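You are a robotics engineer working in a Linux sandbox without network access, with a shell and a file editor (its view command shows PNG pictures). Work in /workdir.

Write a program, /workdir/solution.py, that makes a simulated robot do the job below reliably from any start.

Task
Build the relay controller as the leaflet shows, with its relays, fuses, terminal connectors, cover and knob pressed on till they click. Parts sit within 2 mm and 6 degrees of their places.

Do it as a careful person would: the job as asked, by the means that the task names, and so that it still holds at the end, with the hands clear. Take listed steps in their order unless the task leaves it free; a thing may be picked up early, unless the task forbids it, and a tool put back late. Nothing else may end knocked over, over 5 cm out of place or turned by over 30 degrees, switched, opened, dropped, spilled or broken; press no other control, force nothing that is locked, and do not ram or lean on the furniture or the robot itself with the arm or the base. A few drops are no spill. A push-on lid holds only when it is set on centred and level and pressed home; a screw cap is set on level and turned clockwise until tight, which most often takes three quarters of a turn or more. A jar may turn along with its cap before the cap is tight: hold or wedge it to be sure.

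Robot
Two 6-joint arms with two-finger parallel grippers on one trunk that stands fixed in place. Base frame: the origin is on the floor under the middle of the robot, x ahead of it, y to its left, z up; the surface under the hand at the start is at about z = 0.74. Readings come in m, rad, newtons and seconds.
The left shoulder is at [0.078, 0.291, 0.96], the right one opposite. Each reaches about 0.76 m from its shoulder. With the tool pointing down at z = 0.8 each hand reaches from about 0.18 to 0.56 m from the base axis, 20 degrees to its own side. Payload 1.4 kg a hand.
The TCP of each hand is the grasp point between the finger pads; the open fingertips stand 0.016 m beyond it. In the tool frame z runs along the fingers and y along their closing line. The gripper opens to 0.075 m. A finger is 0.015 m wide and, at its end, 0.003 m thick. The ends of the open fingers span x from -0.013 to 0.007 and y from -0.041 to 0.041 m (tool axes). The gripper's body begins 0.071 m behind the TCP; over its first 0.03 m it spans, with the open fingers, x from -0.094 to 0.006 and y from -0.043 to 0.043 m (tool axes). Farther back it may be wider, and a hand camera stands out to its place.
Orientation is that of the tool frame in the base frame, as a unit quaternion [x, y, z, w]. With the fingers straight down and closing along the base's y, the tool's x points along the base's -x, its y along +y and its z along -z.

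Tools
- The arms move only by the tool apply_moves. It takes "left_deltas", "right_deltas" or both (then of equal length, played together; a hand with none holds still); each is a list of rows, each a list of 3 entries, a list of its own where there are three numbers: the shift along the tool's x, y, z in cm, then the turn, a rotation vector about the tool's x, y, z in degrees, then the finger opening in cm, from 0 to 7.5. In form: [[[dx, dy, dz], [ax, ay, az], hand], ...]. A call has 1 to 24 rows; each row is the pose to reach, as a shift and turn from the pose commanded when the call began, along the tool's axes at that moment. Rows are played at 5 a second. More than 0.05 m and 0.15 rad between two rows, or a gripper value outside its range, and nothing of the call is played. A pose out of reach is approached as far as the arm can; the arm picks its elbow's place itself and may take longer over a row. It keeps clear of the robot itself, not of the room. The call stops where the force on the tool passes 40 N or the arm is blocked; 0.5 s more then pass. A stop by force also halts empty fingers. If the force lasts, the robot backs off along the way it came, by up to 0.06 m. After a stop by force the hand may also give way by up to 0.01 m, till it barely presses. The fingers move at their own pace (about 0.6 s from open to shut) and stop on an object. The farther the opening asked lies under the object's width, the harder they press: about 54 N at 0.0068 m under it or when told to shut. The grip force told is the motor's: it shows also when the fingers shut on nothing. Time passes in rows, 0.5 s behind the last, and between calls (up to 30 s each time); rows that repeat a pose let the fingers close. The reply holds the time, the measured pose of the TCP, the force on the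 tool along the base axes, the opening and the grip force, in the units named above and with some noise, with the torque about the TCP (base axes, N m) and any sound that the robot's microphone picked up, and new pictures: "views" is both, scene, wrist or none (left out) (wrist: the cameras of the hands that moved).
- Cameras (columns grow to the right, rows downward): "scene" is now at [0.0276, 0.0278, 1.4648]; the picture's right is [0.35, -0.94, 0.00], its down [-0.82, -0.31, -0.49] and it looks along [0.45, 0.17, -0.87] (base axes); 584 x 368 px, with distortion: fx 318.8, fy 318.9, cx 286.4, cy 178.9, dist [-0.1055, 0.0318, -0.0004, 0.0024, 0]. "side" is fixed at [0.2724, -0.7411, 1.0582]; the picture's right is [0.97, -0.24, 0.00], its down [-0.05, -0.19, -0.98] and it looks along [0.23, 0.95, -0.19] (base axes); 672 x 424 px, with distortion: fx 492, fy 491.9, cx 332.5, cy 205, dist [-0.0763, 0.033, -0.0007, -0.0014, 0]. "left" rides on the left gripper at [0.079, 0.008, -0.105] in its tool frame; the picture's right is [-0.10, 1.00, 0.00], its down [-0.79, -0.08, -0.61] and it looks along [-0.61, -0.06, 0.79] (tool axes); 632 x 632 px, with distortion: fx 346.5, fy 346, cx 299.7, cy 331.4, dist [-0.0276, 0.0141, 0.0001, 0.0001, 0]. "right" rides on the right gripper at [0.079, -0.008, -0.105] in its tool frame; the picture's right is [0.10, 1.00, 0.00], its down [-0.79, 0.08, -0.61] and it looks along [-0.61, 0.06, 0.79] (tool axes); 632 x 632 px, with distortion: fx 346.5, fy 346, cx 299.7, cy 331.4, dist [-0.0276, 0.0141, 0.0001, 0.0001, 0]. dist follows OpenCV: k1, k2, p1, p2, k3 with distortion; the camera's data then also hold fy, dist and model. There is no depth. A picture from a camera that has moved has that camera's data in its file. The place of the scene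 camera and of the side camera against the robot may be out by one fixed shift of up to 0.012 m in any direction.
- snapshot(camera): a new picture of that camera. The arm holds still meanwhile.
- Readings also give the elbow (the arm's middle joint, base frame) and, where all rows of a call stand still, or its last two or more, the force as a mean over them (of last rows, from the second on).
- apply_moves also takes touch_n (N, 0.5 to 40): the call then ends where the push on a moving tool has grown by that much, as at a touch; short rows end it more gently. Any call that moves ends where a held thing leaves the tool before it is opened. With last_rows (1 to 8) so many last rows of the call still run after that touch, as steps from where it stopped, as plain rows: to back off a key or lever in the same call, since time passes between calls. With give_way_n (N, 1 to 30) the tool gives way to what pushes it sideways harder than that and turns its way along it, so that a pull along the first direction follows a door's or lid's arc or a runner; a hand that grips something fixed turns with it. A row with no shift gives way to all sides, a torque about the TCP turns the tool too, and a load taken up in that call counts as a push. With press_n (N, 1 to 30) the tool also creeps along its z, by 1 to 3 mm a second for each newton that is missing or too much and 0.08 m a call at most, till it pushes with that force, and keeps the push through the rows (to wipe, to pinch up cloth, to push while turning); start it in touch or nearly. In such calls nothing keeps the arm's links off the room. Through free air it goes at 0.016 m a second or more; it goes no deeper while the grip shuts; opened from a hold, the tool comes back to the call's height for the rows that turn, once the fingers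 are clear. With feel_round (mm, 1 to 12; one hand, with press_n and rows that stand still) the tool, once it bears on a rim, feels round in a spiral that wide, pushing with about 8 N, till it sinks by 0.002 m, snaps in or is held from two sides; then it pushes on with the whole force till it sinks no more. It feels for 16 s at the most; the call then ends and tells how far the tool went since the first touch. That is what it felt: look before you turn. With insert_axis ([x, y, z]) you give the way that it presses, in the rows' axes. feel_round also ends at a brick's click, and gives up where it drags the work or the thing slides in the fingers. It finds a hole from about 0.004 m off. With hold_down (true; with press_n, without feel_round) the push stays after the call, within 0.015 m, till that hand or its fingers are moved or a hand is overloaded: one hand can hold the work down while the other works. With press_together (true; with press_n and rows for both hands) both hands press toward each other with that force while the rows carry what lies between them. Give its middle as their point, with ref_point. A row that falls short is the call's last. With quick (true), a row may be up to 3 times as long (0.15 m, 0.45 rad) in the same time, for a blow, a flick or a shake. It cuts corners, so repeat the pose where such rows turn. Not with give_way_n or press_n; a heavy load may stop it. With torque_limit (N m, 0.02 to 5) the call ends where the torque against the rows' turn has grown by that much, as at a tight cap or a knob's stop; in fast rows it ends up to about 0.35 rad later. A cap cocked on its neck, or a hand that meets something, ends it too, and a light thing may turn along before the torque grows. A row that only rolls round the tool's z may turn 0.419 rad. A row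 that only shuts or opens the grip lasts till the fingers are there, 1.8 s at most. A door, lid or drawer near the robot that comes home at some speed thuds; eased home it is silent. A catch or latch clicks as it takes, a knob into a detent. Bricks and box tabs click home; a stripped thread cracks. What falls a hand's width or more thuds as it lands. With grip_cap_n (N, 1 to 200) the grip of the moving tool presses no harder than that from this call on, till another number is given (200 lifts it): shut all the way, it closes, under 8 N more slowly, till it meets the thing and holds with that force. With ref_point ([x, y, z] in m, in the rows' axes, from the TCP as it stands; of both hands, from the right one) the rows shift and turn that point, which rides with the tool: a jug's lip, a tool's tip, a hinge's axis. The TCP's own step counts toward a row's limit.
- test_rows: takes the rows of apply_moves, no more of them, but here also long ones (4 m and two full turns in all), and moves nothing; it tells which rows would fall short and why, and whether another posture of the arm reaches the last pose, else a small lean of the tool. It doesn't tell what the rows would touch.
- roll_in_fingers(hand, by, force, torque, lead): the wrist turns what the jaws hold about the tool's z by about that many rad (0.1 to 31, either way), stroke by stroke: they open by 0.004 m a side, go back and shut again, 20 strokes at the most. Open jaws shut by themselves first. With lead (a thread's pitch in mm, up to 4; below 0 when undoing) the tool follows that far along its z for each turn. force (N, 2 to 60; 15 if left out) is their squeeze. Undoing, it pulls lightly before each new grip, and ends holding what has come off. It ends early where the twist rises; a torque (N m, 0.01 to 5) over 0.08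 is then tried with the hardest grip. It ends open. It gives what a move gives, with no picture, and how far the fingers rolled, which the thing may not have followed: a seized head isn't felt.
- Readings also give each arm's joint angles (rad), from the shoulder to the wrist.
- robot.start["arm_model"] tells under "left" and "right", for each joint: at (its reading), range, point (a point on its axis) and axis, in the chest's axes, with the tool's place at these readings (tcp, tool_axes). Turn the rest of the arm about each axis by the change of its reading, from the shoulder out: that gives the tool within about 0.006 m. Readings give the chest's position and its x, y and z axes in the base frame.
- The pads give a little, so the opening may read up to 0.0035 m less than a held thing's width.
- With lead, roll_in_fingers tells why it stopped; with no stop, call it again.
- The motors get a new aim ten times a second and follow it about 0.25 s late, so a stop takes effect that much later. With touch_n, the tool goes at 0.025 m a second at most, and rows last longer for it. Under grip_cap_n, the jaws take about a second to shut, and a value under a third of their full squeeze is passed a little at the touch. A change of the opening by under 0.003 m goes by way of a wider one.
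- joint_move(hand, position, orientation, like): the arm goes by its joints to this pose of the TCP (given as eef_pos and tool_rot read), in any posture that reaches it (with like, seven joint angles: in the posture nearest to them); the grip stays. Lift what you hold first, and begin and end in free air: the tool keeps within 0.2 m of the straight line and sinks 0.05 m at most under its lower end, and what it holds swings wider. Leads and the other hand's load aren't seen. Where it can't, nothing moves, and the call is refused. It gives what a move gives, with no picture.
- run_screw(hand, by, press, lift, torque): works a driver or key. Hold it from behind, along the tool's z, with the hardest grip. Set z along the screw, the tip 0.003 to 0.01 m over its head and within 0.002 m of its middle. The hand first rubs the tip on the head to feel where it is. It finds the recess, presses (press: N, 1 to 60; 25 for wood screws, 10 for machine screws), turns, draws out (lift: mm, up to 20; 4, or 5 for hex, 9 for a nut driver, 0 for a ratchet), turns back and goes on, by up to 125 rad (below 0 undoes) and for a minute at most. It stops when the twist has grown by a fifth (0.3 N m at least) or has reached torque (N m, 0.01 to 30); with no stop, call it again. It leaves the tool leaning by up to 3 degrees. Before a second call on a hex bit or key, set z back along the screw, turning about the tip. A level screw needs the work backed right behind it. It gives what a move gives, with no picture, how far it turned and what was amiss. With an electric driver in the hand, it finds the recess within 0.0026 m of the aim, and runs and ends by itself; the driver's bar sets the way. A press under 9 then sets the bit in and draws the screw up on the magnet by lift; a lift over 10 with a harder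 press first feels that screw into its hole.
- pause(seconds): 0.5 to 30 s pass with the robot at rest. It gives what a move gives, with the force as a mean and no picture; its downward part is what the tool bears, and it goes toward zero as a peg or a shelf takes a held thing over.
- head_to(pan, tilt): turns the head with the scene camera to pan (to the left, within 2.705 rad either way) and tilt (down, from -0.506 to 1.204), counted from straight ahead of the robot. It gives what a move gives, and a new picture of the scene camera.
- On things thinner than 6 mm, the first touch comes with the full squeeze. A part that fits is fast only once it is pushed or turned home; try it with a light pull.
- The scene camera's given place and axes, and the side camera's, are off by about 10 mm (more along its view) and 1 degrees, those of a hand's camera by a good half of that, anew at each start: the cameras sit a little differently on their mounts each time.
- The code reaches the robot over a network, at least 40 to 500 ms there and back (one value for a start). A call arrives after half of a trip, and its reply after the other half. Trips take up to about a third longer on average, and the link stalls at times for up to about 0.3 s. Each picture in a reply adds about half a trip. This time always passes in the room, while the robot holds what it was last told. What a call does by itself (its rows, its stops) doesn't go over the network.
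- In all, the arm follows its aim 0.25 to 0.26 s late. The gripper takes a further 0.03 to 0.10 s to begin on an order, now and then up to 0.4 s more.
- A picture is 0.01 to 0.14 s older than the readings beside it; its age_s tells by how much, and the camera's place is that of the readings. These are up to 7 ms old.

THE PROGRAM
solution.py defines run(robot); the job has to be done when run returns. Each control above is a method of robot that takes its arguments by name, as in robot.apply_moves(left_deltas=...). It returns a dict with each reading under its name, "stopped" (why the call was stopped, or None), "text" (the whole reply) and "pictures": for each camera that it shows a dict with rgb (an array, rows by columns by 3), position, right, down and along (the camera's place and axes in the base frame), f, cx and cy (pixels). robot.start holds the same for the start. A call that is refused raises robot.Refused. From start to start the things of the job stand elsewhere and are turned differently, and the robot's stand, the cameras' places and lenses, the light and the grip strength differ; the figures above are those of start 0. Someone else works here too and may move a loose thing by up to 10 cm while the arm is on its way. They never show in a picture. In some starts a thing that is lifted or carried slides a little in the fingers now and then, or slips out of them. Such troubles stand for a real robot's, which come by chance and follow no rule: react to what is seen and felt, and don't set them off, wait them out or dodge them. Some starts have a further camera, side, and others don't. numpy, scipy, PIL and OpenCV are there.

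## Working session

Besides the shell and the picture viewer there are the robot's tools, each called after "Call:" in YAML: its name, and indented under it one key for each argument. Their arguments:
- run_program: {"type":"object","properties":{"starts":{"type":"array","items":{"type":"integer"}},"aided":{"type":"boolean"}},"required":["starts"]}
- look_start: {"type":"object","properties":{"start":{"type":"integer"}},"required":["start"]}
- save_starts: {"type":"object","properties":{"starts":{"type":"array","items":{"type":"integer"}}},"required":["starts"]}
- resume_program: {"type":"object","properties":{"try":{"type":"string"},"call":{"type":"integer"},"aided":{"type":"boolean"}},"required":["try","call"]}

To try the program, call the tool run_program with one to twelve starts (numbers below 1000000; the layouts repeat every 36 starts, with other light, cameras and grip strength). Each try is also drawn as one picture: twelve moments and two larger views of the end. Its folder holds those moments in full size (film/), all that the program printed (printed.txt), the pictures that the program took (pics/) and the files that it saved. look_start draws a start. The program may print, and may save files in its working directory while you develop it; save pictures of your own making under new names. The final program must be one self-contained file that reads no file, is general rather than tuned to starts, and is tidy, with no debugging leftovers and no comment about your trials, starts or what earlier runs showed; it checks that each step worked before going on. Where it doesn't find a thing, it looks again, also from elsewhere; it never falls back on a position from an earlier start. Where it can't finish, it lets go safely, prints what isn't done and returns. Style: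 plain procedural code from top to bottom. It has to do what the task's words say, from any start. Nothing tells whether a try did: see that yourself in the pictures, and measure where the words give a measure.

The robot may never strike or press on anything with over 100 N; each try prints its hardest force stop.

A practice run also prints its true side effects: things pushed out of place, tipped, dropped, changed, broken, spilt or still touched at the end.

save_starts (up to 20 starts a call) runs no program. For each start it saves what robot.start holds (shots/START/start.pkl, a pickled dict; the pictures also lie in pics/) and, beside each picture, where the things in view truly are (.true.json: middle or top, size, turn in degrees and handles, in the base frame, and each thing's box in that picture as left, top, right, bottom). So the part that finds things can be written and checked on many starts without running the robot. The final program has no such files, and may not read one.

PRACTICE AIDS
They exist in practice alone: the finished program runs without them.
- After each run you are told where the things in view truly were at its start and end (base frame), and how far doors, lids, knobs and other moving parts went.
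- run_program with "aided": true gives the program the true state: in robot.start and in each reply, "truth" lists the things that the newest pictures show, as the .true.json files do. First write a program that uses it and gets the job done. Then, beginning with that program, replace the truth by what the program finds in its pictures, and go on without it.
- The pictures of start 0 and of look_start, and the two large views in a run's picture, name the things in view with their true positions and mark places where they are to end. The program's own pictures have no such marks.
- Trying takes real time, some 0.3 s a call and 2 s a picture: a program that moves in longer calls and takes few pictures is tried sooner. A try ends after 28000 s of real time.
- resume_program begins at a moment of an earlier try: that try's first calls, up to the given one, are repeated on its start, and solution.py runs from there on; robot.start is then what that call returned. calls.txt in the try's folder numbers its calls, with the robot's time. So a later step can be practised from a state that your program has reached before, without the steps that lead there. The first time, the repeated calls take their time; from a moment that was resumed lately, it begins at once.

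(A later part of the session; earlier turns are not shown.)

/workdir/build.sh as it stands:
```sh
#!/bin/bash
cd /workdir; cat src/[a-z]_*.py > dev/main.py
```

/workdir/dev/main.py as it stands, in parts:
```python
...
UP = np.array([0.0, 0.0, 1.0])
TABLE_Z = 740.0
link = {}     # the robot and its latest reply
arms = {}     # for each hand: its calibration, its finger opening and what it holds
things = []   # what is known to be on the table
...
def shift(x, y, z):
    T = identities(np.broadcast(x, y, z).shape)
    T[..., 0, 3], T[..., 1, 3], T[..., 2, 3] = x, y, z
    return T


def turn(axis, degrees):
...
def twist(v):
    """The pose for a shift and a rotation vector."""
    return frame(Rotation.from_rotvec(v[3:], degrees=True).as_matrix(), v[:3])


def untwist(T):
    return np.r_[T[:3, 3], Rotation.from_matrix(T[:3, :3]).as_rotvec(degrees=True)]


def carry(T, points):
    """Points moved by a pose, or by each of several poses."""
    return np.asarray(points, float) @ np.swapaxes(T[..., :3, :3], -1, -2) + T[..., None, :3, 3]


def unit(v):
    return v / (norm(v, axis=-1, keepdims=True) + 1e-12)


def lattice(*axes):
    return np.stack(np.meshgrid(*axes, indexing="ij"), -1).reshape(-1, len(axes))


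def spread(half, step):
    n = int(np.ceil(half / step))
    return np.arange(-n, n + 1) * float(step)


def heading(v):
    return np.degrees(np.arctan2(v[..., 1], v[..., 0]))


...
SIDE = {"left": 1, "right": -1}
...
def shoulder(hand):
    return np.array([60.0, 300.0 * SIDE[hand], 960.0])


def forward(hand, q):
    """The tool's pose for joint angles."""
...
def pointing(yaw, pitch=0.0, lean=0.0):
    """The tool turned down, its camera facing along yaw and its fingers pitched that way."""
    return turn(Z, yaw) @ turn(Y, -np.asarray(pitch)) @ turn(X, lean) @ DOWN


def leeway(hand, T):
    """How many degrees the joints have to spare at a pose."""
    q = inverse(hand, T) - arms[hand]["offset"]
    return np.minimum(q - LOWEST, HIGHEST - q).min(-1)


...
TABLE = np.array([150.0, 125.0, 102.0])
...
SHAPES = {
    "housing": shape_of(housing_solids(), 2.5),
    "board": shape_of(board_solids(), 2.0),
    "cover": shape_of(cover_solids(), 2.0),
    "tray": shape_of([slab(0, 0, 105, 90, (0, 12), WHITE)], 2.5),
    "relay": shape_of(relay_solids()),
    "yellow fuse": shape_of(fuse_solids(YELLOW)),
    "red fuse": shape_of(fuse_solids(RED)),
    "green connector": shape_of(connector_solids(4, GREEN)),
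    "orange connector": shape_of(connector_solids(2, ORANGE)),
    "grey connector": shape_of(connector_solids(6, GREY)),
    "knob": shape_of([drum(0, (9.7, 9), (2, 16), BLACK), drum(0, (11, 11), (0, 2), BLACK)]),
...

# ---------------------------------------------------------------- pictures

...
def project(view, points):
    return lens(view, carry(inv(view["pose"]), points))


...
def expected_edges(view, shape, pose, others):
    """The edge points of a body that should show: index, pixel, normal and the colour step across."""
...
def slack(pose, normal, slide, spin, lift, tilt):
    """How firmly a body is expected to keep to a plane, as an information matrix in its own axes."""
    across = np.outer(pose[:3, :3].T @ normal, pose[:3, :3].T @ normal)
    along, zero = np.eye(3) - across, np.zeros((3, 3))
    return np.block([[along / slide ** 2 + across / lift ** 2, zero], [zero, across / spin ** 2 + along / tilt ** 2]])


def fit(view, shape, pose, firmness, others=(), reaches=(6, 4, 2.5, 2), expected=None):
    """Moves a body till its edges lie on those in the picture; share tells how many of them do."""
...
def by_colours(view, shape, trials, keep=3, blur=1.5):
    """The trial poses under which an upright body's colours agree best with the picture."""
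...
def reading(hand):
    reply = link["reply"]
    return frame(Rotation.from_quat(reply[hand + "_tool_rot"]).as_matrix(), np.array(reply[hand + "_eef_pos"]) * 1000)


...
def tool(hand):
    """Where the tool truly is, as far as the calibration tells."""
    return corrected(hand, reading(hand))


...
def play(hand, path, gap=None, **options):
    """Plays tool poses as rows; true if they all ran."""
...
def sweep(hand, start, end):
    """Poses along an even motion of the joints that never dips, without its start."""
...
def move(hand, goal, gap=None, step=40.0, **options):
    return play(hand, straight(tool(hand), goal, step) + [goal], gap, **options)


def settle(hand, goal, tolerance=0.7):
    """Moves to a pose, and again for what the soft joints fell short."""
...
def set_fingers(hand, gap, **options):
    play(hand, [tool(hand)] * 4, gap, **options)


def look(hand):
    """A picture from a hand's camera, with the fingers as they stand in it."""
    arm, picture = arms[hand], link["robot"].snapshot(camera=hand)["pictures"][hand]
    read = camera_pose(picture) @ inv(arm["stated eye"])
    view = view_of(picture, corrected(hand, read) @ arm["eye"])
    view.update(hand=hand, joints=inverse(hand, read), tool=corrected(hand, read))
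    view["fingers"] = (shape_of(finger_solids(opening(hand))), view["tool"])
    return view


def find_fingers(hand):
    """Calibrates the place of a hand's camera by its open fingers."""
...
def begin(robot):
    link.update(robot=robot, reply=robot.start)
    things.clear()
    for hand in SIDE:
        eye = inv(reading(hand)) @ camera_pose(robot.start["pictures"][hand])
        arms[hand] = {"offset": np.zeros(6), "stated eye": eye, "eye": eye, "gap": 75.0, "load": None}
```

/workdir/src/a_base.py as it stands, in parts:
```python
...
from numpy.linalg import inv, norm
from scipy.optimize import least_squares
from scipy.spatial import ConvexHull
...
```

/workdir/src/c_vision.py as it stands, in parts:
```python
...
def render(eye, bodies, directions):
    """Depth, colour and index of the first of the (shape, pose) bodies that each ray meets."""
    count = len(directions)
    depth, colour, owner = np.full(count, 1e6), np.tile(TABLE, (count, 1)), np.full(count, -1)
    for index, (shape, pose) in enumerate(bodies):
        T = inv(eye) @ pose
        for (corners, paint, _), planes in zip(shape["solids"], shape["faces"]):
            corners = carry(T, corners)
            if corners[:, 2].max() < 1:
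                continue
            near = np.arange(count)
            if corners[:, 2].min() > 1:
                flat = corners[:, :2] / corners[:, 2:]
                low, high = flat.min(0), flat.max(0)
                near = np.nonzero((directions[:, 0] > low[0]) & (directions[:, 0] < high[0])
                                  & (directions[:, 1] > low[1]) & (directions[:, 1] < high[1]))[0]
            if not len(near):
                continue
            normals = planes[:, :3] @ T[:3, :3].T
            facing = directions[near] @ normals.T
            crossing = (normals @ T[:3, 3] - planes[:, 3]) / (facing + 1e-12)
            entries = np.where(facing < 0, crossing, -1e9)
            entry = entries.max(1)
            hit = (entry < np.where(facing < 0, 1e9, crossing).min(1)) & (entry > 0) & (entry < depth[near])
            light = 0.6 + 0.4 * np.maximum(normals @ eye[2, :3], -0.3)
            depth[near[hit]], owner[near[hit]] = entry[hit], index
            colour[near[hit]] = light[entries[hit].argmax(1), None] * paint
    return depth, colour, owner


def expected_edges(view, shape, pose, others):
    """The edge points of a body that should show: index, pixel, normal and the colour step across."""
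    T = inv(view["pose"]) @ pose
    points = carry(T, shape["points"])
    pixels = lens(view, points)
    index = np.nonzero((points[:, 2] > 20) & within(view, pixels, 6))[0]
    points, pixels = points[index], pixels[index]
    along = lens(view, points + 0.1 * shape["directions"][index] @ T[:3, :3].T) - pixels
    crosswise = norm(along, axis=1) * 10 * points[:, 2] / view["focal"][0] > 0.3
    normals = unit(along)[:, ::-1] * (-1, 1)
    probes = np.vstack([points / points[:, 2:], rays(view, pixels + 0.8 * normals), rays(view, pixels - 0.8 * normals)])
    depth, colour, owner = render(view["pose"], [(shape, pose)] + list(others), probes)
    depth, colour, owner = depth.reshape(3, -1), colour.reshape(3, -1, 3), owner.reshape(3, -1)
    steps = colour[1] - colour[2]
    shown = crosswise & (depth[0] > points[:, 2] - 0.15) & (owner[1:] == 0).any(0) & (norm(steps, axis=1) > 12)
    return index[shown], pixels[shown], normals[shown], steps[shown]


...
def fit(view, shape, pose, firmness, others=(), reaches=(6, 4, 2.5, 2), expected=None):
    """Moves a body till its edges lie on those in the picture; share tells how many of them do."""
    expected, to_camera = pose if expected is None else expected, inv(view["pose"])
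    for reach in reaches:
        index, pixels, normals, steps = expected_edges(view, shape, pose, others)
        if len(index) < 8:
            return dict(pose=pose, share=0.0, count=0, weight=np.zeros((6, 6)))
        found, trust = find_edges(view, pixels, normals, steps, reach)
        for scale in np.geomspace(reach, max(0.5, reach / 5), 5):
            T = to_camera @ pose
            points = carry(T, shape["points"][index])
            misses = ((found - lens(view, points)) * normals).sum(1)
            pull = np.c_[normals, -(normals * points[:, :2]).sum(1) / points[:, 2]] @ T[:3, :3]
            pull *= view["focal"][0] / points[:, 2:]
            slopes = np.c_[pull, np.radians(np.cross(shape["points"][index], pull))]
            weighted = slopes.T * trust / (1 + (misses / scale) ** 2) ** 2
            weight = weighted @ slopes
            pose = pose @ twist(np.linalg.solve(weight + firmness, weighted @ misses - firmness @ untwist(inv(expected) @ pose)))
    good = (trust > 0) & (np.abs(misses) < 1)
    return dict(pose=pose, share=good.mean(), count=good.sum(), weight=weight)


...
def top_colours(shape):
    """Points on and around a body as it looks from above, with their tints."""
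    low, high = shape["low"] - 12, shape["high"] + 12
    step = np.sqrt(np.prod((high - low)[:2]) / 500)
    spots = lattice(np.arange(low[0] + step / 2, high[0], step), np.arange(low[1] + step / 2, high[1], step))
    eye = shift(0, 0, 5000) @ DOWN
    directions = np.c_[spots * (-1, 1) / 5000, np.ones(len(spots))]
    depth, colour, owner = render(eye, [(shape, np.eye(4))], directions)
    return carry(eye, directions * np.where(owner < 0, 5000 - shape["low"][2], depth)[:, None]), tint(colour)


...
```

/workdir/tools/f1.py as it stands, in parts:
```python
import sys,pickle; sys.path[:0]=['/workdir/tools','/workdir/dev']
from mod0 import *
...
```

```bash
cd /workdir && cat > src/e_calib.py <<'E'

# ---------------------------------------------------------------- calibrating the arms

def lying_flat(kind, x, y, yaw):
    return shift(x, y, TABLE_Z - SHAPES[kind]["low"][2]) @ turn(Z, yaw)


def viewpoint(hand, target, aims, distance):
    """Tool poses with these orientations from which the hand's camera has a target ahead of the fingers."""
    offset = carry(arms[hand]["eye"], [distance * unit(np.array([0, -0.38, 1]))])[0]
    poses = aims.copy()
    poses[..., :3, 3] = target - aims[..., :3, :3] @ offset
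    return poses


def sight(view, thing, reach, loose=False):
    """Finds a large thing within reach of where it was."""
    shape, pose = thing["shape"], thing["pose"]
    step = 3.5 if reach < 50 else 6
    offsets = lattice(spread(reach, step), spread(reach, step), spread(min(reach / 3, 40), step))
    trials = by_colours(view, shape, pose @ shift(offsets[:, 0], offsets[:, 1], 0) @ turn(Z, offsets[:, 2]), blur=step / 1.5)
    firmness = slack(pose, UP, 30, 15, *((20, 5) if loose else (5, 1.5)))
    results = []
    for trial in trials:
        results.append(fit(view, shape, trial, firmness, [view["fingers"]], (10, 7, 4, 2.5, 2)))
        if results[-1]["share"] > 0.72:
            break
    return max(results, key=lambda result: result["share"])


def solve_calibration(sightings):
    """Joint offsets, camera mounts and landmark places that agree best with all sightings."""
    marks = list({id(s["thing"]): s["thing"] for s in sightings}.values())
    which = [[mark is s["thing"] for mark in marks].index(True) for s in sightings]
    noise = np.diag(np.array([1, 1, 1, 0.25, 0.25, 0.25]) ** 2)
    scales = [np.linalg.cholesky(inv(inv(s["weight"] + 1e-4 * np.eye(6)) + noise)).T for s in sightings]
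    mounts = np.diag(1 / np.array([6, 6, 8, 0.4, 0.4, 0.4]) ** 2)
    fingers = {hand: np.linalg.cholesky(arms[hand]["finger weight"] + 1e-6 * np.eye(6)).T for hand in SIDE}

    def unpack(v):
        offsets = {hand: v[12 * i:12 * i + 6] for i, hand in enumerate(SIDE)}
        eyes = {hand: arms[hand]["stated eye"] @ twist(v[12 * i + 6:12 * i + 12]) for i, hand in enumerate(SIDE)}
        return offsets, eyes, [lying_flat(mark["kind"], *place) for mark, place in zip(marks, v[24:].reshape(-1, 3))]

    def misfits(v):
        offsets, eyes, places = unpack(v)
        errors = []
        for s, index, scale in zip(sightings, which, scales):
            error = scale @ untwist(inv(forward(s["hand"], s["joints"] + offsets[s["hand"]]) @ eyes[s["hand"]] @ s["seen"]) @ places[index])
            errors.append(error / (1 + error @ error / 12) ** 0.4)
        for i, hand in enumerate(SIDE):
            errors += [offsets[hand] / (1, 1.5, 1.5, 2, 2, 3), np.sqrt(mounts) @ v[12 * i + 6:12 * i + 12],
                       fingers[hand] @ untwist(arms[hand]["finger eye"] @ inv(eyes[hand]))]
        return np.concatenate(errors)

    first = [np.r_[arms[hand]["offset"], untwist(inv(arms[hand]["stated eye"]) @ arms[hand]["eye"])] for hand in SIDE]
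    first += [np.r_[mark["pose"][:2, 3], heading(mark["pose"][:2, 0])] for mark in marks]
    result = least_squares(misfits, np.concatenate(first), max_nfev=25)
    offsets, eyes, places = unpack(result.x)
    for hand in SIDE:
        arms[hand].update(offset=offsets[hand], eye=eyes[hand])
    for mark, place in zip(marks, places):
        mark["pose"] = place
    return norm(result.fun[:6 * len(sightings)].reshape(-1, 6), axis=1)

E
./build.sh
cat > dev/dbg.py <<'E'
import sys,pickle,time; sys.path[:0]=['/workdir/dev','/workdir/tools']
import main as M
from main import *
np.set_printoptions(precision=1,suppress=True,linewidth=200)
KIND={'grey controller housing':'housing','green controller board':'board','grey controller cover':'cover','white parts tray':'tray','blue plug-in relay':'relay','yellow blade fuse':'yellow fuse','red blade fuse':'red fuse','green terminal connector':'green connector','orange terminal connector':'orange connector','grey terminal connector':'grey connector','black knob':'knob'}
def from_truth(tr):
    out=[]
    for t in tr:
        k=KIND[t['name']];c=np.array(t['centre'])*1000
        out.append(dict(kind=k,shape=SHAPES[k],pose=lying_flat(k,c[0],c[1],t['yaw']),tilt=t['tilt'],centre=c))
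    return out
def first(kind): return [t for t in things if t['kind']==kind][0]
def brief(h='left'):
    r=link['reply'];skip=('pictures','text','truth','chest','head','joint','elbow','eef_pos','tool_rot','right' if h=='left' else 'left')
    return {k.replace(h+'_',''):v for k,v in r.items() if not any(s in k for s in skip) and v is not None}
def draw(view,bodies,s=2,box=None,pad=15,others=()):
    im=np.clip(view['image'],0,255).astype(np.uint8)[:,:,::-1]
    if box is None:
        uv=project(view,carry(bodies[0][1],bodies[0][0]['corners']));box=np.r_[np.clip(uv.min(0)-pad,0,view['size']-20),np.clip(uv.max(0)+pad,20,view['size'])].astype(int)
    lo=np.array(box[:2]);im=cv2.resize(im[box[1]:box[3],box[0]:box[2]],None,fx=s,fy=s,interpolation=cv2.INTER_CUBIC)
    for i,(sh,T) in enumerate(bodies):
        for p in expected_edges(view,sh,T,list(bodies[:i])+list(bodies[i+1:])+list(others))[1]:
            cv2.circle(im,tuple((((p-lo+.5)*s-.5)*8).astype(int)),6,[(0,255,255),(255,0,255),(255,255,0)][i%3],-1,cv2.LINE_AA,3)
    return im
def sheet(ims,n,size=None):
    if size: 
        o=[]
        for im in ims:
            k=min(size[0]/im.shape[1],size[1]/im.shape[0]);a=cv2.resize(im,None,fx=k,fy=k,interpolation=cv2.INTER_AREA)[:size[1],:size[0]]
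            b=np.zeros((size[1],size[0],3),np.uint8);b[:a.shape[0],:a.shape[1]]=a;o.append(b)
        ims=o
    while len(ims)%n: ims=ims+[np.zeros_like(ims[0])]
    return np.vstack([np.hstack(ims[i:i+n]) for i in range(0,len(ims),n)])
def hop(h,T,z=860):
    A=tool(h)
    if A[2,3]<z-5: move(h,shift(0,0,z-A[2,3])@A)
    B=shift(0,0,max(0,z-T[2,3]))@T
    ok=play(h,sweep(h,tool(h),B)+[B])
    if not ok: print('hop short',brief(h))
    settle(h,B,3)
def quick_calib(h,kinds):
    S=[]
    for i,(roll,pitch,lean) in enumerate([(0,0,0),(-90,0,0),(-90,-25,0),(90,0,0),(90,25,0),(0,25,0),(45,0,15),(-45,10,-15)]):
        t=first(kinds[i%len(kinds)]);c=t['pose'][:3,3]
        T=viewpoint(h,c,pointing(heading(c-shoulder(h))+roll,pitch,lean),270)
        if leeway(h,T)<4: continue
        hop(h,T,800);v=look(h);r=sight(v,t,40 if len(S)<3 else 15,True)
        print(t['kind'],round(r['share'],2),untwist(inv(t['pose'])@r['pose']))
        if r['share']>0.55:
            S.append(dict(hand=h,joints=v['joints'],seen=inv(v['pose'])@r['pose'],weight=r['weight'],thing=t));e=solve_calibration(S)
    print(e,arms[h]['offset'],untwist(inv(arms[h]['stated eye'])@arms[h]['eye']))
def save_state(name): pickle.dump((arms,things),open(f'/workdir/state_{name}.pkl','wb'))
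def load_state(robot,name):
    a,t=pickle.load(open(f'/workdir/state_{name}.pkl','rb'));link.update(robot=robot,reply=robot.start);arms.update(a);things[:]=t
E
cat > solution.py <<'E'
import sys; sys.path.insert(0,'/workdir/dev')
from dbg import *
def run(robot):
    begin(robot);things[:]=from_truth(robot.start['truth']);h='left'
    print([find_fingers(x) for x in SIDE])
    hop('right',shift(200,-480,950)@pointing(-50))
    quick_calib(h,['board','housing'])
    H=first('housing');B=first('board')
    print(untwist(H['pose']),untwist(B['pose']))
    # move the housing by its long wall
    best=None
    for s in(-1,1):
        for f in(0,180):
            G=shift(0,52*s,4+16)@pointing(f)
            for yaw in(90,-90):
                site=lying_flat('housing',400,235,yaw)
                m=min(leeway(h,H['pose']@G),leeway(h,site@G))
                if best is None or m>best[0]: best=(m,G,site)
    m,G,site=best;print(m)
    T=H['pose']@G;hop(h,T);set_fingers(h,24);settle(h,shift(0,0,25)@T,1.5);settle(h,T,1.5);set_fingers(h,0);print(brief())
    hop(h,site@G,830);print(brief());v=look(h)
    settle(h,shift(0,0,10)@site@G,1.5);settle(h,site@G,1.5);print(brief());set_fingers(h,24)
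    H['pose']=site;c=site[:3,3];hop(h,viewpoint(h,c,pointing(heading(c-shoulder(h))),250))
    v=look(h);r=sight(v,H,15);print(r['share'],untwist(inv(H['pose'])@r['pose']));H['pose']=lying_flat('housing',*r['pose'][:2,3],heading(r['pose'][:2,0]))
    save_state('a')
E
python3 -c "
import sys;sys.path[:0]=['tools'];from lay import things
for t in things(24): print(t['name'],t['centre'],t['yaw'],t['tilt'])"
```

```text
black knob [0.371, 0.004, 0.748] -88.0 0
blue plug-in relay [0.36, 0.064, 0.756] -28.0 0
blue plug-in relay [0.418, 0.075, 0.756] -72.0 0
blue plug-in relay [0.251, -0.013, 0.756] 126.0 0
blue plug-in relay [0.609, -0.032, 0.756] 130.0 0
green controller board [0.322, 0.513, 0.768] -93.0 0
green terminal connector [0.5, 0.103, 0.752] -106.0 0
green terminal connector [0.22, -0.269, 0.752] -159.0 0
green terminal connector [0.409, -0.294, 0.752] 49.0 0
grey controller cover [0.546, 0.308, 0.758] 99.0 0
grey controller housing [0.318, 0.168, 0.751] 3.0 0
grey terminal connector [0.335, -0.323, 0.752] -79.0 0
orange terminal connector [0.532, -0.098, 0.752] 151.0 0
red blade fuse [0.48, 0.041, 0.744] -96.0 90
white parts tray [0.38, -0.15, 0.746] -90.0 0
yellow blade fuse [0.541, -0.26, 0.744] 22.0 90
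```

Call:
run_program:
  starts: [24]
  aided: true

```text
start 24: the program ran to its end; ended at 93 s after 58 calls; force stops 0; side effects: none; picture: runs/009_start24/film.png
truly, at the start (base frame, m): grey controller housing middle [0.318, 0.168, 0.751], turned 3.0 degrees; green controller board middle [0.322, 0.513, 0.768], turned -93.0 degrees; blue plug-in relay middle [0.36, 0.064, 0.756], turned -28.0 degrees; blue plug-in relay middle [0.418, 0.075, 0.756], turned -72.0 degrees; blue plug-in relay middle [0.251, -0.013, 0.756], turned 126.0 degrees; blue plug-in relay middle [0.609, -0.032, 0.756], turned 130.0 degrees; yellow blade fuse middle [0.541, -0.26, 0.744], turned 22.0 degrees; red blade fuse middle [0.48, 0.041, 0.744], turned -96.0 degrees; green terminal connector middle [0.5, 0.103, 0.752], turned -106.0 degrees; green terminal connector middle [0.22, -0.269, 0.752], turned -159.0 degrees; green terminal connector middle [0.409, -0.294, 0.752], turned 49.0 degrees; orange terminal connector middle [0.532, -0.098, 0.752], turned 151.0 degrees; grey terminal connector middle [0.335, -0.323, 0.752], turned -79.0 degrees; grey controller cover middle [0.546, 0.308, 0.758], turned 99.0 degrees; black knob middle [0.371, 0.004, 0.748], turned -88.0 degrees; white parts tray middle [0.38, -0.15, 0.746], turned -90.0 degrees
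truly, at the end (base frame, m): grey controller housing middle [0.315, 0.172, 0.751], turned 3.0 degrees; green controller board middle [0.322, 0.513, 0.768], turned -93.0 degrees; blue plug-in relay middle [0.36, 0.064, 0.756], turned -28.0 degrees; blue plug-in relay middle [0.418, 0.075, 0.756], turned -72.0 degrees; blue plug-in relay middle [0.251, -0.013, 0.756], turned 126.0 degrees; blue plug-in relay middle [0.609, -0.032, 0.756], turned 130.0 degrees; yellow blade fuse middle [0.541, -0.26, 0.744], turned 22.0 degrees; red blade fuse middle [0.48, 0.041, 0.744], turned -96.0 degrees; green terminal connector middle [0.5, 0.103, 0.752], turned -106.0 degrees; green terminal connector middle [0.22, -0.269, 0.752], turned -159.0 degrees; green terminal connector middle [0.409, -0.294, 0.752], turned 49.0 degrees; orange terminal connector middle [0.532, -0.098, 0.752], turned 151.0 degrees; grey terminal connector middle [0.335, -0.323, 0.752], turned -79.0 degrees; grey controller cover middle [0.546, 0.308, 0.758], turned 99.0 degrees; black knob middle [0.371, 0.004, 0.748], turned -88.0 degrees; leaflet middle [0.747, 0.107, 0.873], turned -89.0 degrees
[np.True_, np.True_]
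board 0.83 [ 0.9  8.6  2.3  2.8 -1.5  2.9]
housing 0.95 [-5.9  5.5 -1.3 -0.8  0.7  2.8]
board 0.76 [ 0.3 -2.3  0.2 -0.2  0.4 -0.1]
housing 0.83 [-2.  -1.   0.2 -0.2  0.5 -0. ]
board 0.9 [ 1.2 -0.6  0.3 -0.   0.2 -0. ]
hop short {'clock': 33.6, 'force': [0.9, -0.5, -0.2], 'torque': [-0.02, -0.02, 0.03], 'finger_gap': 0.0752, 'grasp_force': 0.1, 'left hand out of reach, approached as far as the arm can': "row 22 (row 22: the arm would meet the robot's body; short by 0.006 m and 0.087 rad)"}
housing 0.74 [-0.7  0.3  1.2 -0.5  0.4 -0.3]
board 0.88 [ 0.2 -0.7  0.9  0.1  0.1 -0. ]
housing 0.78 [-0.1  0.5 -1.7 -1.1  0.4  0. ]
[1.8 1.5 1.4 0.9 1.  1.6 1.  2.9] [ 0.   0.5  0.1  0.2  3.3 -2. ] [ 6.2  2.4 13.1 -0.  -0.3  0. ]
[317.1 173.6 740.    0.    0.    3.5] [314.  523.6 741.6  -0.   -0.  -92.2]
49.8388873147107
{'clock': 68.3, 'force': [0.3, 0.3, 1.6], 'mean force': [0.32, 0.11, 1.12], 'torque': [0.2, 0.07, -0.07], 'finger_gap': 0.011, 'grasp_force': 53.2}
{'clock': 73.4, 'force': [0.8, -1.4, -1.5], 'torque': [-0.01, 0.01, 0.07], 'finger_gap': 0.0003, 'grasp_force': 40.9}
{'clock': 85.4, 'force': [-3.0, -2.4, 26.1], 'torque': [0.0, 0.15, 0.0], 'finger_gap': 0.0003, 'grasp_force': 41.3}
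0.09957627118644068 [ 16.9 -20.2   1.7  -0.2   0.2   3.8]
```

View /workdir/runs/009_start24/film.png

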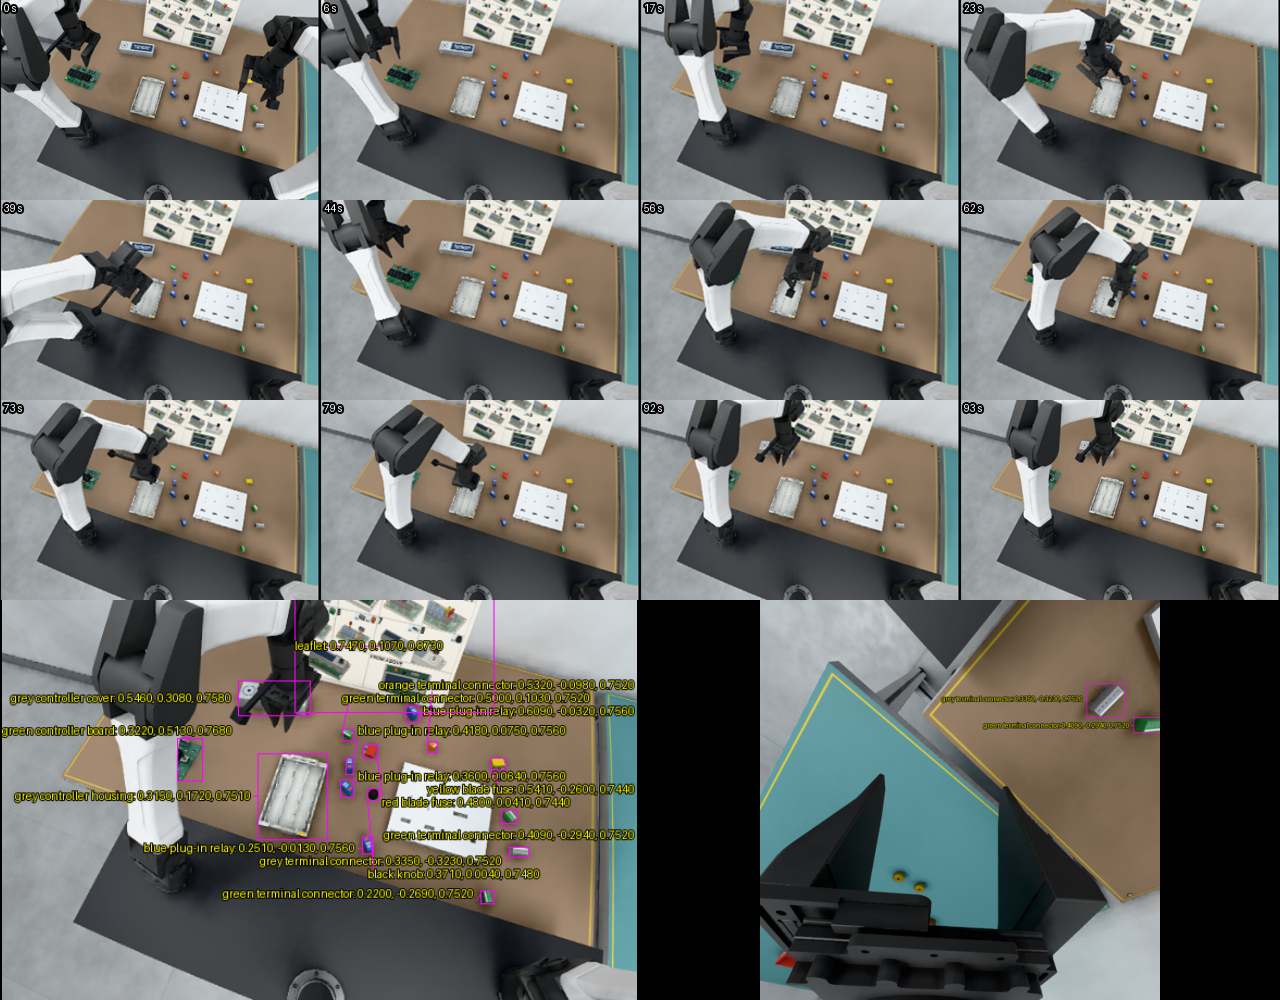

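```bash
cd /workdir/runs/009_start24; tail -22 calls.txt | cut -c1-200; ls pics film
```

```text
37 64.3 s apply_moves
38 65.5 s apply_moves
39 66.6 s apply_moves
40 68.3 s apply_moves
41 69.8 s apply_moves
42 73.4 s apply_moves
43 73.6 s snapshot
44 75.0 s apply_moves
45 76.2 s apply_moves
46 77.4 s apply_moves
47 78.5 s apply_moves
48 79.7 s apply_moves
49 80.8 s apply_moves
50 82.0 s apply_moves
51 83.1 s apply_moves
52 84.2 s apply_moves
53 85.4 s apply_moves
54 87.1 s apply_moves
55 88.7 s apply_moves
56 91.8 s apply_moves
57 93.0 s apply_moves
58 93.2 s snapshot
film:
00_0s.png
01_6s.png
02_17s.png
03_23s.png
04_39s.png
05_44s.png
06_56s.png
07_62s.png
08_73s.png
09_79s.png
10_92s.png
11_93s.png

pics:
000_left.json
000_left.png
000_right.json
000_right.png
000_scene.json
000_scene.png
000_side.json
000_side.png
001_left.json
001_left.png
002_right.json
002_right.png
006_left.json
006_left.png
010_left.json
010_left.png
012_left.json
012_left.png
017_left.json
017_left.png
020_left.json
020_left.png
028_left.json
028_left.png
034_left.json
034_left.png
038_left.json
038_left.png
055_left.json
055_left.png
073_left.json
073_left.png
```

```bash
cd /workdir
sed -i "s/link.update(robot=robot,reply=robot.start);arms.update(a)/link.update(robot=robot,reply=robot.pause(seconds=0.5));arms.update(a)/" dev/dbg.py
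cat > solution.py <<'E'
import sys; sys.path.insert(0,'/workdir/dev')
from dbg import *
def refind(h,t,reach=15,roll=0):
    c=t['pose'][:3,3];hop(h,viewpoint(h,c,pointing(heading(c-shoulder(h))+roll),240),820)
    v=look(h);r=sight(v,t,reach);print('  refind',round(r['share'],2),untwist(inv(t['pose'])@r['pose']));t['pose']=r['pose'];return v
def run(robot):
    load_state(robot,'a');h='left'
    H=first('housing');H['pose']=lying_flat('housing',314,177,3.5);refind(h,H)
    for name,Gs,gap in(('wall',[shift(0,52*s,9+16)@pointing(f) for s in(1,-1) for f in(0,180)],22),('end',[shift(85*s,0,5+16)@pointing(f)@shift(2,0,0) for s in(1,-1) for f in(90,-90)],28),('ribs',[shift(0,0,3+16)@pointing(f) for f in(0,180)],48)):
        G=max(Gs,key=lambda G:leeway(h,H['pose']@G))
        T=H['pose']@G;hop(h,T,820);set_fingers(h,gap);settle(h,shift(0,0,20)@T,1.5);settle(h,T,1);print(name,untwist(inv(T)@tool(h)),brief());set_fingers(h,0);print(brief())
        move(h,shift(0,0,40)@T,step=10);link['reply']=robot.pause(seconds=2);print(brief())
        v=look(h);r=fit(v,H['shape'],tool(h)@inv(G),slack(H['pose'],UP,10,10,10,10),[v['fingers']],(14,10,7,4,2.5));print('  held',r['share'],untwist(G@inv(tool(h))@r['pose']))
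        move(h,T,step=10);set_fingers(h,gap);refind(h,H)
    save_state('b')
E
```

```text
(no output)
```

Call:
resume_program:
  try: "009_start24"
  call: 57

```text
start 24: the program ran to its end; ended at 172 s after 55 calls; force stops 0; side effects: none; picture: runs/010_start24/film.png
truly, at the start (base frame, m): grey controller housing middle [0.318, 0.168, 0.751], turned 3.0 degrees; green controller board middle [0.322, 0.513, 0.768], turned -93.0 degrees; blue plug-in relay middle [0.36, 0.064, 0.756], turned -28.0 degrees; blue plug-in relay middle [0.418, 0.075, 0.756], turned -72.0 degrees; blue plug-in relay middle [0.251, -0.013, 0.756], turned 126.0 degrees; blue plug-in relay middle [0.609, -0.032, 0.756], turned 130.0 degrees; yellow blade fuse middle [0.541, -0.26, 0.744], turned 22.0 degrees; red blade fuse middle [0.48, 0.041, 0.744], turned -96.0 degrees; green terminal connector middle [0.5, 0.103, 0.752], turned -106.0 degrees; green terminal connector middle [0.22, -0.269, 0.752], turned -159.0 degrees; green terminal connector middle [0.409, -0.294, 0.752], turned 49.0 degrees; orange terminal connector middle [0.532, -0.098, 0.752], turned 151.0 degrees; grey terminal connector middle [0.335, -0.323, 0.752], turned -79.0 degrees; grey controller cover middle [0.546, 0.308, 0.758], turned 99.0 degrees; black knob middle [0.371, 0.004, 0.748], turned -88.0 degrees; white parts tray middle [0.38, -0.15, 0.746], turned -90.0 degrees
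truly, at the end (base frame, m): grey controller housing middle [0.317, 0.168, 0.751], turned 4.0 degrees; green controller board middle [0.322, 0.513, 0.768], turned -93.0 degrees; blue plug-in relay middle [0.36, 0.064, 0.756], turned -28.0 degrees; blue plug-in relay middle [0.418, 0.075, 0.756], turned -72.0 degrees; blue plug-in relay middle [0.251, -0.013, 0.756], turned 126.0 degrees; blue plug-in relay middle [0.609, -0.032, 0.756], turned 130.0 degrees; yellow blade fuse middle [0.541, -0.26, 0.744], turned 22.0 degrees; red blade fuse middle [0.48, 0.041, 0.744], turned -96.0 degrees; green terminal connector middle [0.5, 0.103, 0.752], turned -106.0 degrees; green terminal connector middle [0.22, -0.269, 0.752], turned -159.0 degrees; green terminal connector middle [0.409, -0.294, 0.752], turned 49.0 degrees; orange terminal connector middle [0.532, -0.098, 0.752], turned 151.0 degrees; grey terminal connector middle [0.335, -0.323, 0.752], turned -79.0 degrees; grey controller cover middle [0.546, 0.308, 0.758], turned 99.0 degrees; black knob middle [0.371, 0.004, 0.748], turned -88.0 degrees; white parts tray middle [0.38, -0.15, 0.746], turned -90.0 degrees
  refind 0.67 [-4.3  2.9  2.8  3.2 -0.5  0.2]
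wall [0.5 0.3 1.1 0.  0.2 0. ] {'clock': 107.9, 'force': [-0.5, -0.4, 0.8], 'torque': [-0.03, 0.02, -0.01], 'finger_gap': 0.022, 'grasp_force': 0.0}
{'clock': 109.6, 'force': [0.3, 0.8, 0.2], 'mean force': [-0.59, -0.06, -0.12], 'torque': [-0.04, 0.03, -0.08], 'finger_gap': 0.003, 'grasp_force': 52.6}
{'clock': 114.3, 'force': [0.0, -0.1, -2.9], 'mean force': [-0.18, 0.01, -2.2], 'torque': [-0.1, -0.01, -0.01], 'finger_gap': 0.003, 'grasp_force': 52.6}
  held 0.7212449255751014 [ 4.5 -0.2 -2.6 -3.8  0.8  0.4]
  refind 0.69 [ 2.5 -1.7 -0.4 -0.2  0.5  0.6]
end [ 0.8 -0.2  0.4  0.1 -0.   0.1] {'clock': 133.0, 'force': [-0.6, -0.2, 0.4], 'torque': [-0.01, 0.0, -0.01], 'finger_gap': 0.028, 'grasp_force': 0.1}
{'clock': 134.8, 'force': [-0.4, -0.6, 0.8], 'mean force': [-1.29, 0.21, 0.73], 'torque': [-0.03, 0.08, -0.03], 'finger_gap': 0.0097, 'grasp_force': 53.2}
{'clock': 139.4, 'force': [0.5, 0.6, -3.1], 'mean force': [0.31, -0.07, -2.09], 'torque': [0.03, -0.16, -0.01], 'finger_gap': 0.0091, 'grasp_force': 53.5}
  held 0.7655172413793103 [ 1.7 -1.  -7.9 -3.3 -3.4 -0. ]
  refind 0.67 [-3.9 -1.4 -0.5 -0.7  0.1 -0.1]
ribs [-0.2  0.1  0.8 -0.2  0.1  0.1] {'clock': 158.4, 'force': [0.1, -0.1, 0.2], 'torque': [0.02, -0.01, 0.01], 'finger_gap': 0.0477, 'grasp_force': 0.1}
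{'clock': 160.2, 'force': [0.7, 0.1, 1.0], 'mean force': [0.74, -0.21, 0.79], 'torque': [-0.02, 0.01, 0.01], 'finger_gap': 0.032, 'grasp_force': 53.1}
{'clock': 164.9, 'force': [0.1, -0.7, -2.2], 'mean force': [-0.04, -0.29, -2.49], 'torque': [0.0, 0.02, 0.0], 'finger_gap': 0.032, 'grasp_force': 52.9}
  held 0.5668202764976958 [-0.8  0.2 -1.5 -2.6 -0.9  0.2]
  refind 0.68 [ 1.3 -1.8  0.3  0.1  0.1 -0.1]
```

```bash
cd /workdir && ls runs/010_start24/pics | grep png; cat >> dev/dbg.py <<'E'
import json,glob
def load_pic(path):
    p=json.load(open(path[:-4]+'.json'));p['rgb']=cv2.imread(path)[:,:,::-1].copy();return p
def load_view(path,gap=75):
    p=load_pic(path);h=path[:-4].split('_')[-1]
    class R:
        def snapshot(camera): return dict(pictures={camera:p})
    link.update(robot=R,reply={h+'_finger_gap':gap/1000});return look(h)
def offline_state(name):
    a,t=pickle.load(open(f'/workdir/state_{name}.pkl','rb'));arms.update(a);things[:]=t
E
cat runs/010_start24/pics/*left.json | head -c 900; cat > /tmp/t.py <<'E'
import sys; sys.path.insert(0,'/workdir/dev')
from dbg import *
offline_state('a');H=first('housing');H['pose']=lying_flat('housing',314,177,3.5)
f=sorted(glob.glob('/workdir/runs/010_start24/pics/*left.png'))
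v=load_view([x for x in f if '/000' not in x][0]);r=sight(v,H,15);print(r['share'],untwist(inv(H['pose'])@r['pose']))
cv2.imwrite('/workdir/v.png',draw(v,[(H['shape'],r['pose'])],4))
E
python3 /tmp/t.py
```

```text
076_left.png
092_left.png
098_left.png
113_left.png
120_left.png
133_left.png
138_left.png
{"position": [0.2411, 0.208, 0.9805], "right": [0.4828, 0.8737, -0.059], "down": [0.7091, -0.3505, 0.6118], "along": [0.5139, -0.3373, -0.7888], "f": 346.5, "cx": 299.7, "cy": 331.4, "fy": 346.0, "dist": [-0.0276, 0.0141, 0.0001, 0.0001, 0], "model": "radial", "age_s": 0.04}{"position": [0.2323, 0.1143, 0.9105], "right": [-0.0075, 1.0, 0.0031], "down": [0.802, 0.0041, 0.5973], "along": [0.5973, 0.0069, -0.802], "f": 346.5, "cx": 299.7, "cy": 331.4, "fy": 346.0, "dist": [-0.0276, 0.0141, 0.0001, 0.0001, 0], "model": "radial", "age_s": 0.024}{"position": [0.2355, 0.2078, 0.9801], "right": [0.4889, 0.8712, -0.0436], "down": [0.6918, -0.3568, 0.6278], "along": [0.5314, -0.3371, -0.7771], "f": 346.5, "cx": 299.7, "cy": 331.4, "fy": 346.0, "dist": [-0.0276, 0.0141, 0.0001, 0.0001, 0], "model": "radial", "age_s": 0.044}{"position": [0.394, 0.2561, 0.9006], "right": [0.9997, 0.0162, -0.0193], "d0.6527621195039459 [-4.5  2.7  2.   2.7 -0.1  0.1]
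```

View /workdir/v.png

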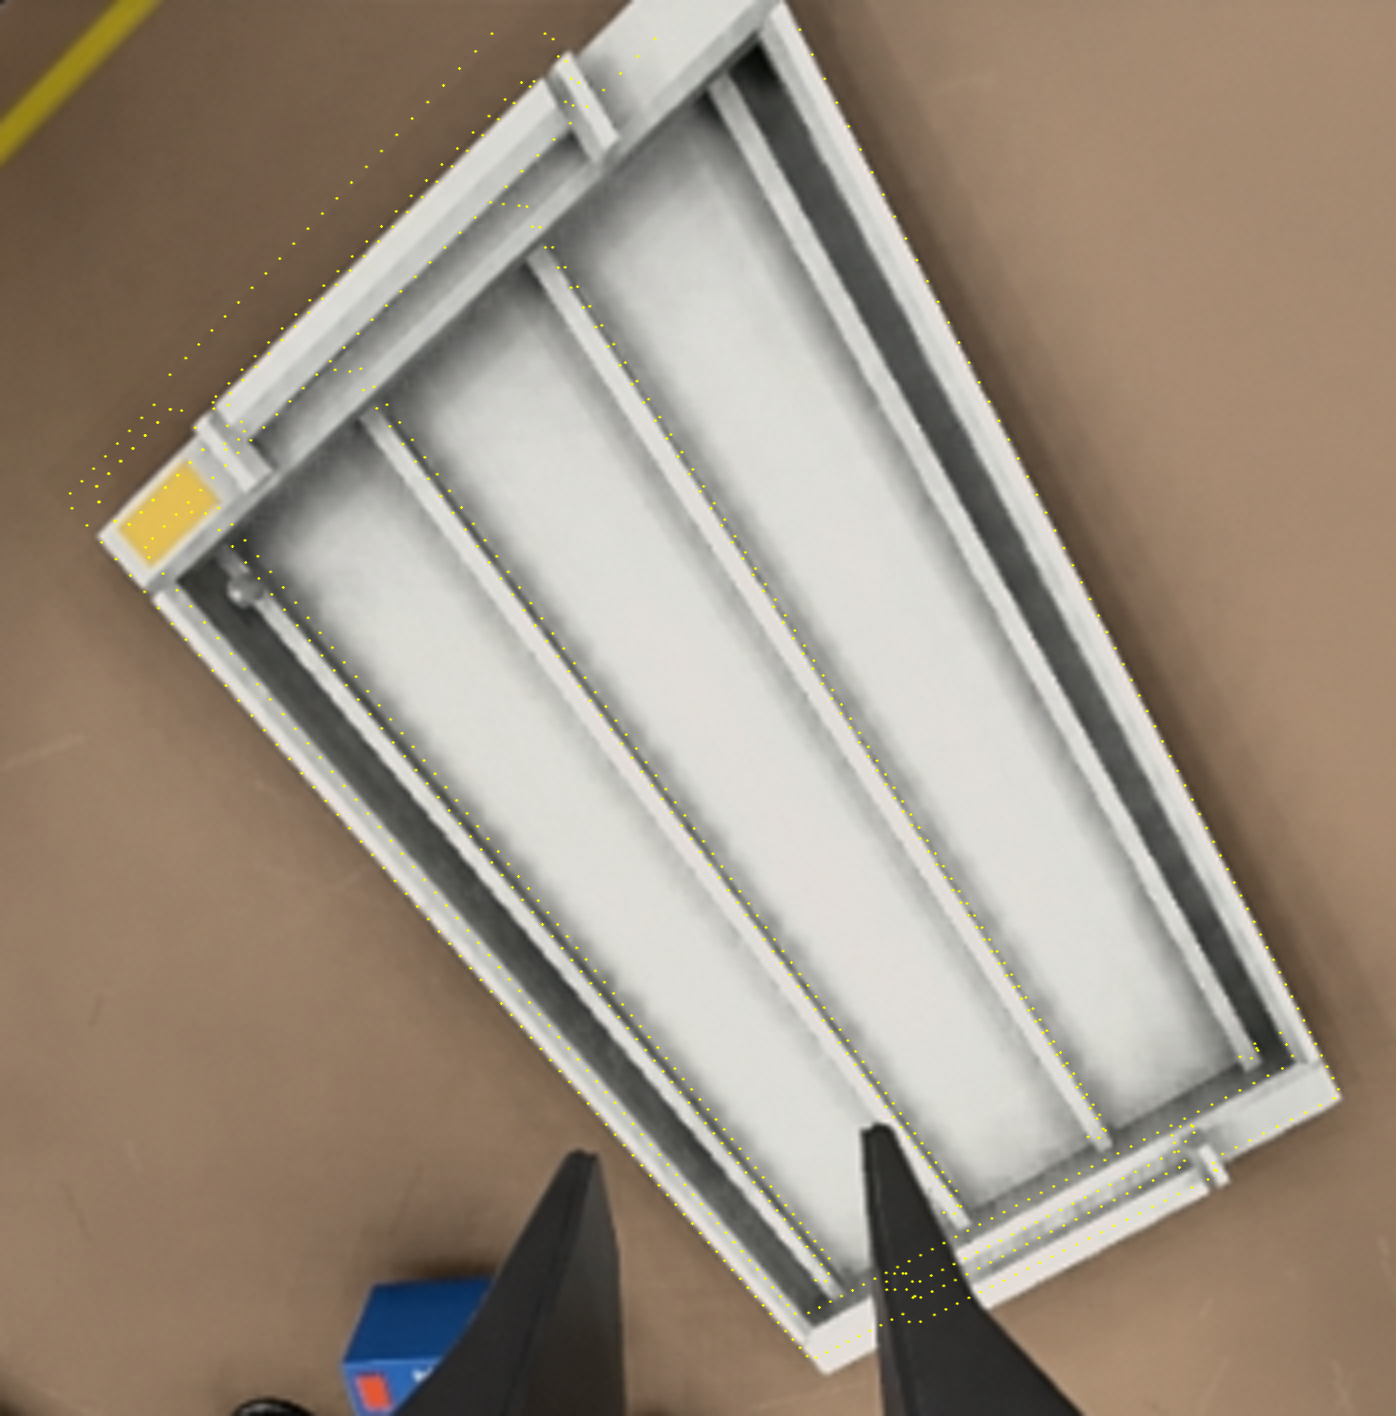

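```bash
cd /workdir && rm -f bfit.pkl bviews.pkl hfit.pkl && python3 - <<'E'
import re
s=open('src/c_vision.py').read()
s=s.replace('''    """Depth, colour and index of the first of the (shape, pose) bodies that each ray meets."""
    count = len(directions)
    depth, colour, owner = np.full(count, 1e6), np.tile(TABLE, (count, 1)), np.full(count, -1)''','''    """Depth, paint, lighting and index of the first of the (shape, pose) bodies that each ray meets."""
    count = len(directions)
    depth, colour, light, owner = np.full(count, 1e6), np.tile(TABLE, (count, 1)), np.ones((count, 1)), np.full(count, -1)''')
s=s.replace('''            light = 0.6 + 0.4 * np.maximum(normals @ eye[2, :3], -0.3)
            depth[near[hit]], owner[near[hit]] = entry[hit], index
            colour[near[hit]] = light[entries[hit].argmax(1), None] * paint
    return depth, colour, owner''','''            near, face = near[hit], entries[hit].argmax(1)
            depth[near], colour[near], owner[near] = entry[hit], paint, index
            light[near, 0] = 0.6 + 0.4 * np.maximum(normals[face] @ eye[2, :3], -0.3)
    return depth, colour, light, owner''')
s=s.replace('def expected_edges(view, shape, pose, others):','def expected_edges(view, shape, pose, others, creases=True):')
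s=s.replace('''    depth, colour, owner = render(view["pose"], [(shape, pose)] + list(others), probes)
    depth, colour, owner = depth.reshape(3, -1), colour.reshape(3, -1, 3), owner.reshape(3, -1)
    steps = colour[1] - colour[2]
    shown = crosswise & (depth[0] > points[:, 2] - 0.15) & (owner[1:] == 0).any(0) & (norm(steps, axis=1) > 12)
''','''    depth, paint, light, owner = (np.array(np.split(part, 3))
                                  for part in render(view["pose"], [(shape, pose)] + list(others), probes))
    steps = paint[1] * light[1] - paint[2] * light[2]
    shown = crosswise & (depth[0] > points[:, 2] - 0.15) & (owner[1:] == 0).any(0) & (norm(steps, axis=1) > 12)
    shown &= creases | (norm(paint[1] - paint[2], axis=1) > 12)
''')
s=s.replace('expected_edges(view, shape, pose, others)\n        if len(index) < 8:\n            return dict','expected_edges(view, shape, pose, others, reach < 3.5)\n        if len(index) < 8:\n            return dict')
s=s.replace('''    return dict(pose=pose, share=good.mean(), count=good.sum(), weight=weight)''','''    shares = eigh((slopes.T * good) @ slopes + firmness / 2, slopes.T @ slopes + firmness, eigvals_only=True)
    return dict(pose=pose, share=(good.mean() + shares[0]) / 2, count=good.sum(), weight=weight)''')
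s=s.replace('''depth, colour, owner = render(eye, [(shape, np.eye(4))], directions)''','''depth, colour, _, owner = render(eye, [(shape, np.eye(4))], directions)''')
open('src/c_vision.py','w').write(s)
s=open('src/a_base.py').read()
s=s.replace('from scipy.optimize','from scipy.linalg import eigh\nfrom scipy.optimize')
open('src/a_base.py','w').write(s)
E
./build.sh; cat > tools/bench1.py <<'E'
import sys; sys.path.insert(0,'/workdir/dev')
from dbg import *
rng=np.random.default_rng(1)
def views(run):
    L=pickle.load(open(f'/workdir/runs/{run}/log.pkl','rb'))
    st=pickle.load(open(f"/workdir/shots/{run.split('start')[1]}/start.pkl",'rb'))
    class R: start=st;snapshot=lambda camera:st
    begin(R);find_fingers('left')
    for e in L:
        k=KIND.get(e['tag'][0],e['tag'][0])
        if k not in('board','housing','cover') or e['tag'][1]=='small': continue
        R.snapshot=lambda camera:dict(pictures={'left':e['pic']})
        yield look('left'),[t for t in from_truth(e['r']['truth']) if t['kind']==k][0]
out={}
for run in sys.argv[1:]:
    for v,t in views(run):
        t0=time.time();r=sight(v,t,40,True);dt=time.time()-t0
        for _ in range(2): r=fit(v,t['shape'],r['pose'],slack(r['pose'],UP,30,15,20,5),[v['fingers']],(3,2,2))
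        res=[]
        for k in range(3):
            u=dict(t,pose=r['pose']@twist(rng.normal(0,1,6)*[3,3,2,.7,.7,1]));q=sight(v,u,10)
            res.append(norm(untwist(inv(q['pose'])@r['pose']))<1)
        out.setdefault((run,t['kind']),[]).append((r['share'],np.mean(res),dt))
for k,o in out.items():
    o=np.array(o);print(k,'share',(np.sort(o[:,0])*100).astype(int),'rep %.2f t %.2f'%tuple(o[:,1:].mean(0)))
E
export OMP_NUM_THREADS=1 OPENBLAS_NUM_THREADS=1; python3 tools/bench1.py 007_start14 006_start7 & python3 tools/bench1.py 007_start30 005_start24; wait
```

```text
Traceback (most recent call last):
  File "/workdir/tools/bench1.py", line 16, in <module>
    for v,t in views(run):
               ~~~~~^^^^^
  File "/workdir/tools/bench1.py", line 13, in views
    yield look('left'),[t for t in from_truth(e['r']['truth']) if t['kind']==k][0]
                                   ~~~~~~~~~~^^^^^^^^^^^^^^^^^
  File "/workdir/dev/dbg.py", line 9, in from_truth
    k=KIND[t['name']];c=np.array(t['centre'])*1000
      ~~~~^^^^^^^^^^^
KeyError: 'leaflet'
Traceback (most recent call last):
  File "/workdir/tools/bench1.py", line 16, in <module>
    for v,t in views(run):
               ~~~~~^^^^^
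  File "/workdir/tools/bench1.py", line 13, in views
    yield look('left'),[t for t in from_truth(e['r']['truth']) if t['kind']==k][0]
                                   ~~~~~~~~~~^^^^^^^^^^^^^^^^^
  File "/workdir/dev/dbg.py", line 9, in from_truth
    k=KIND[t['name']];c=np.array(t['centre'])*1000
      ~~~~^^^^^^^^^^^
KeyError: 'leaflet'
```

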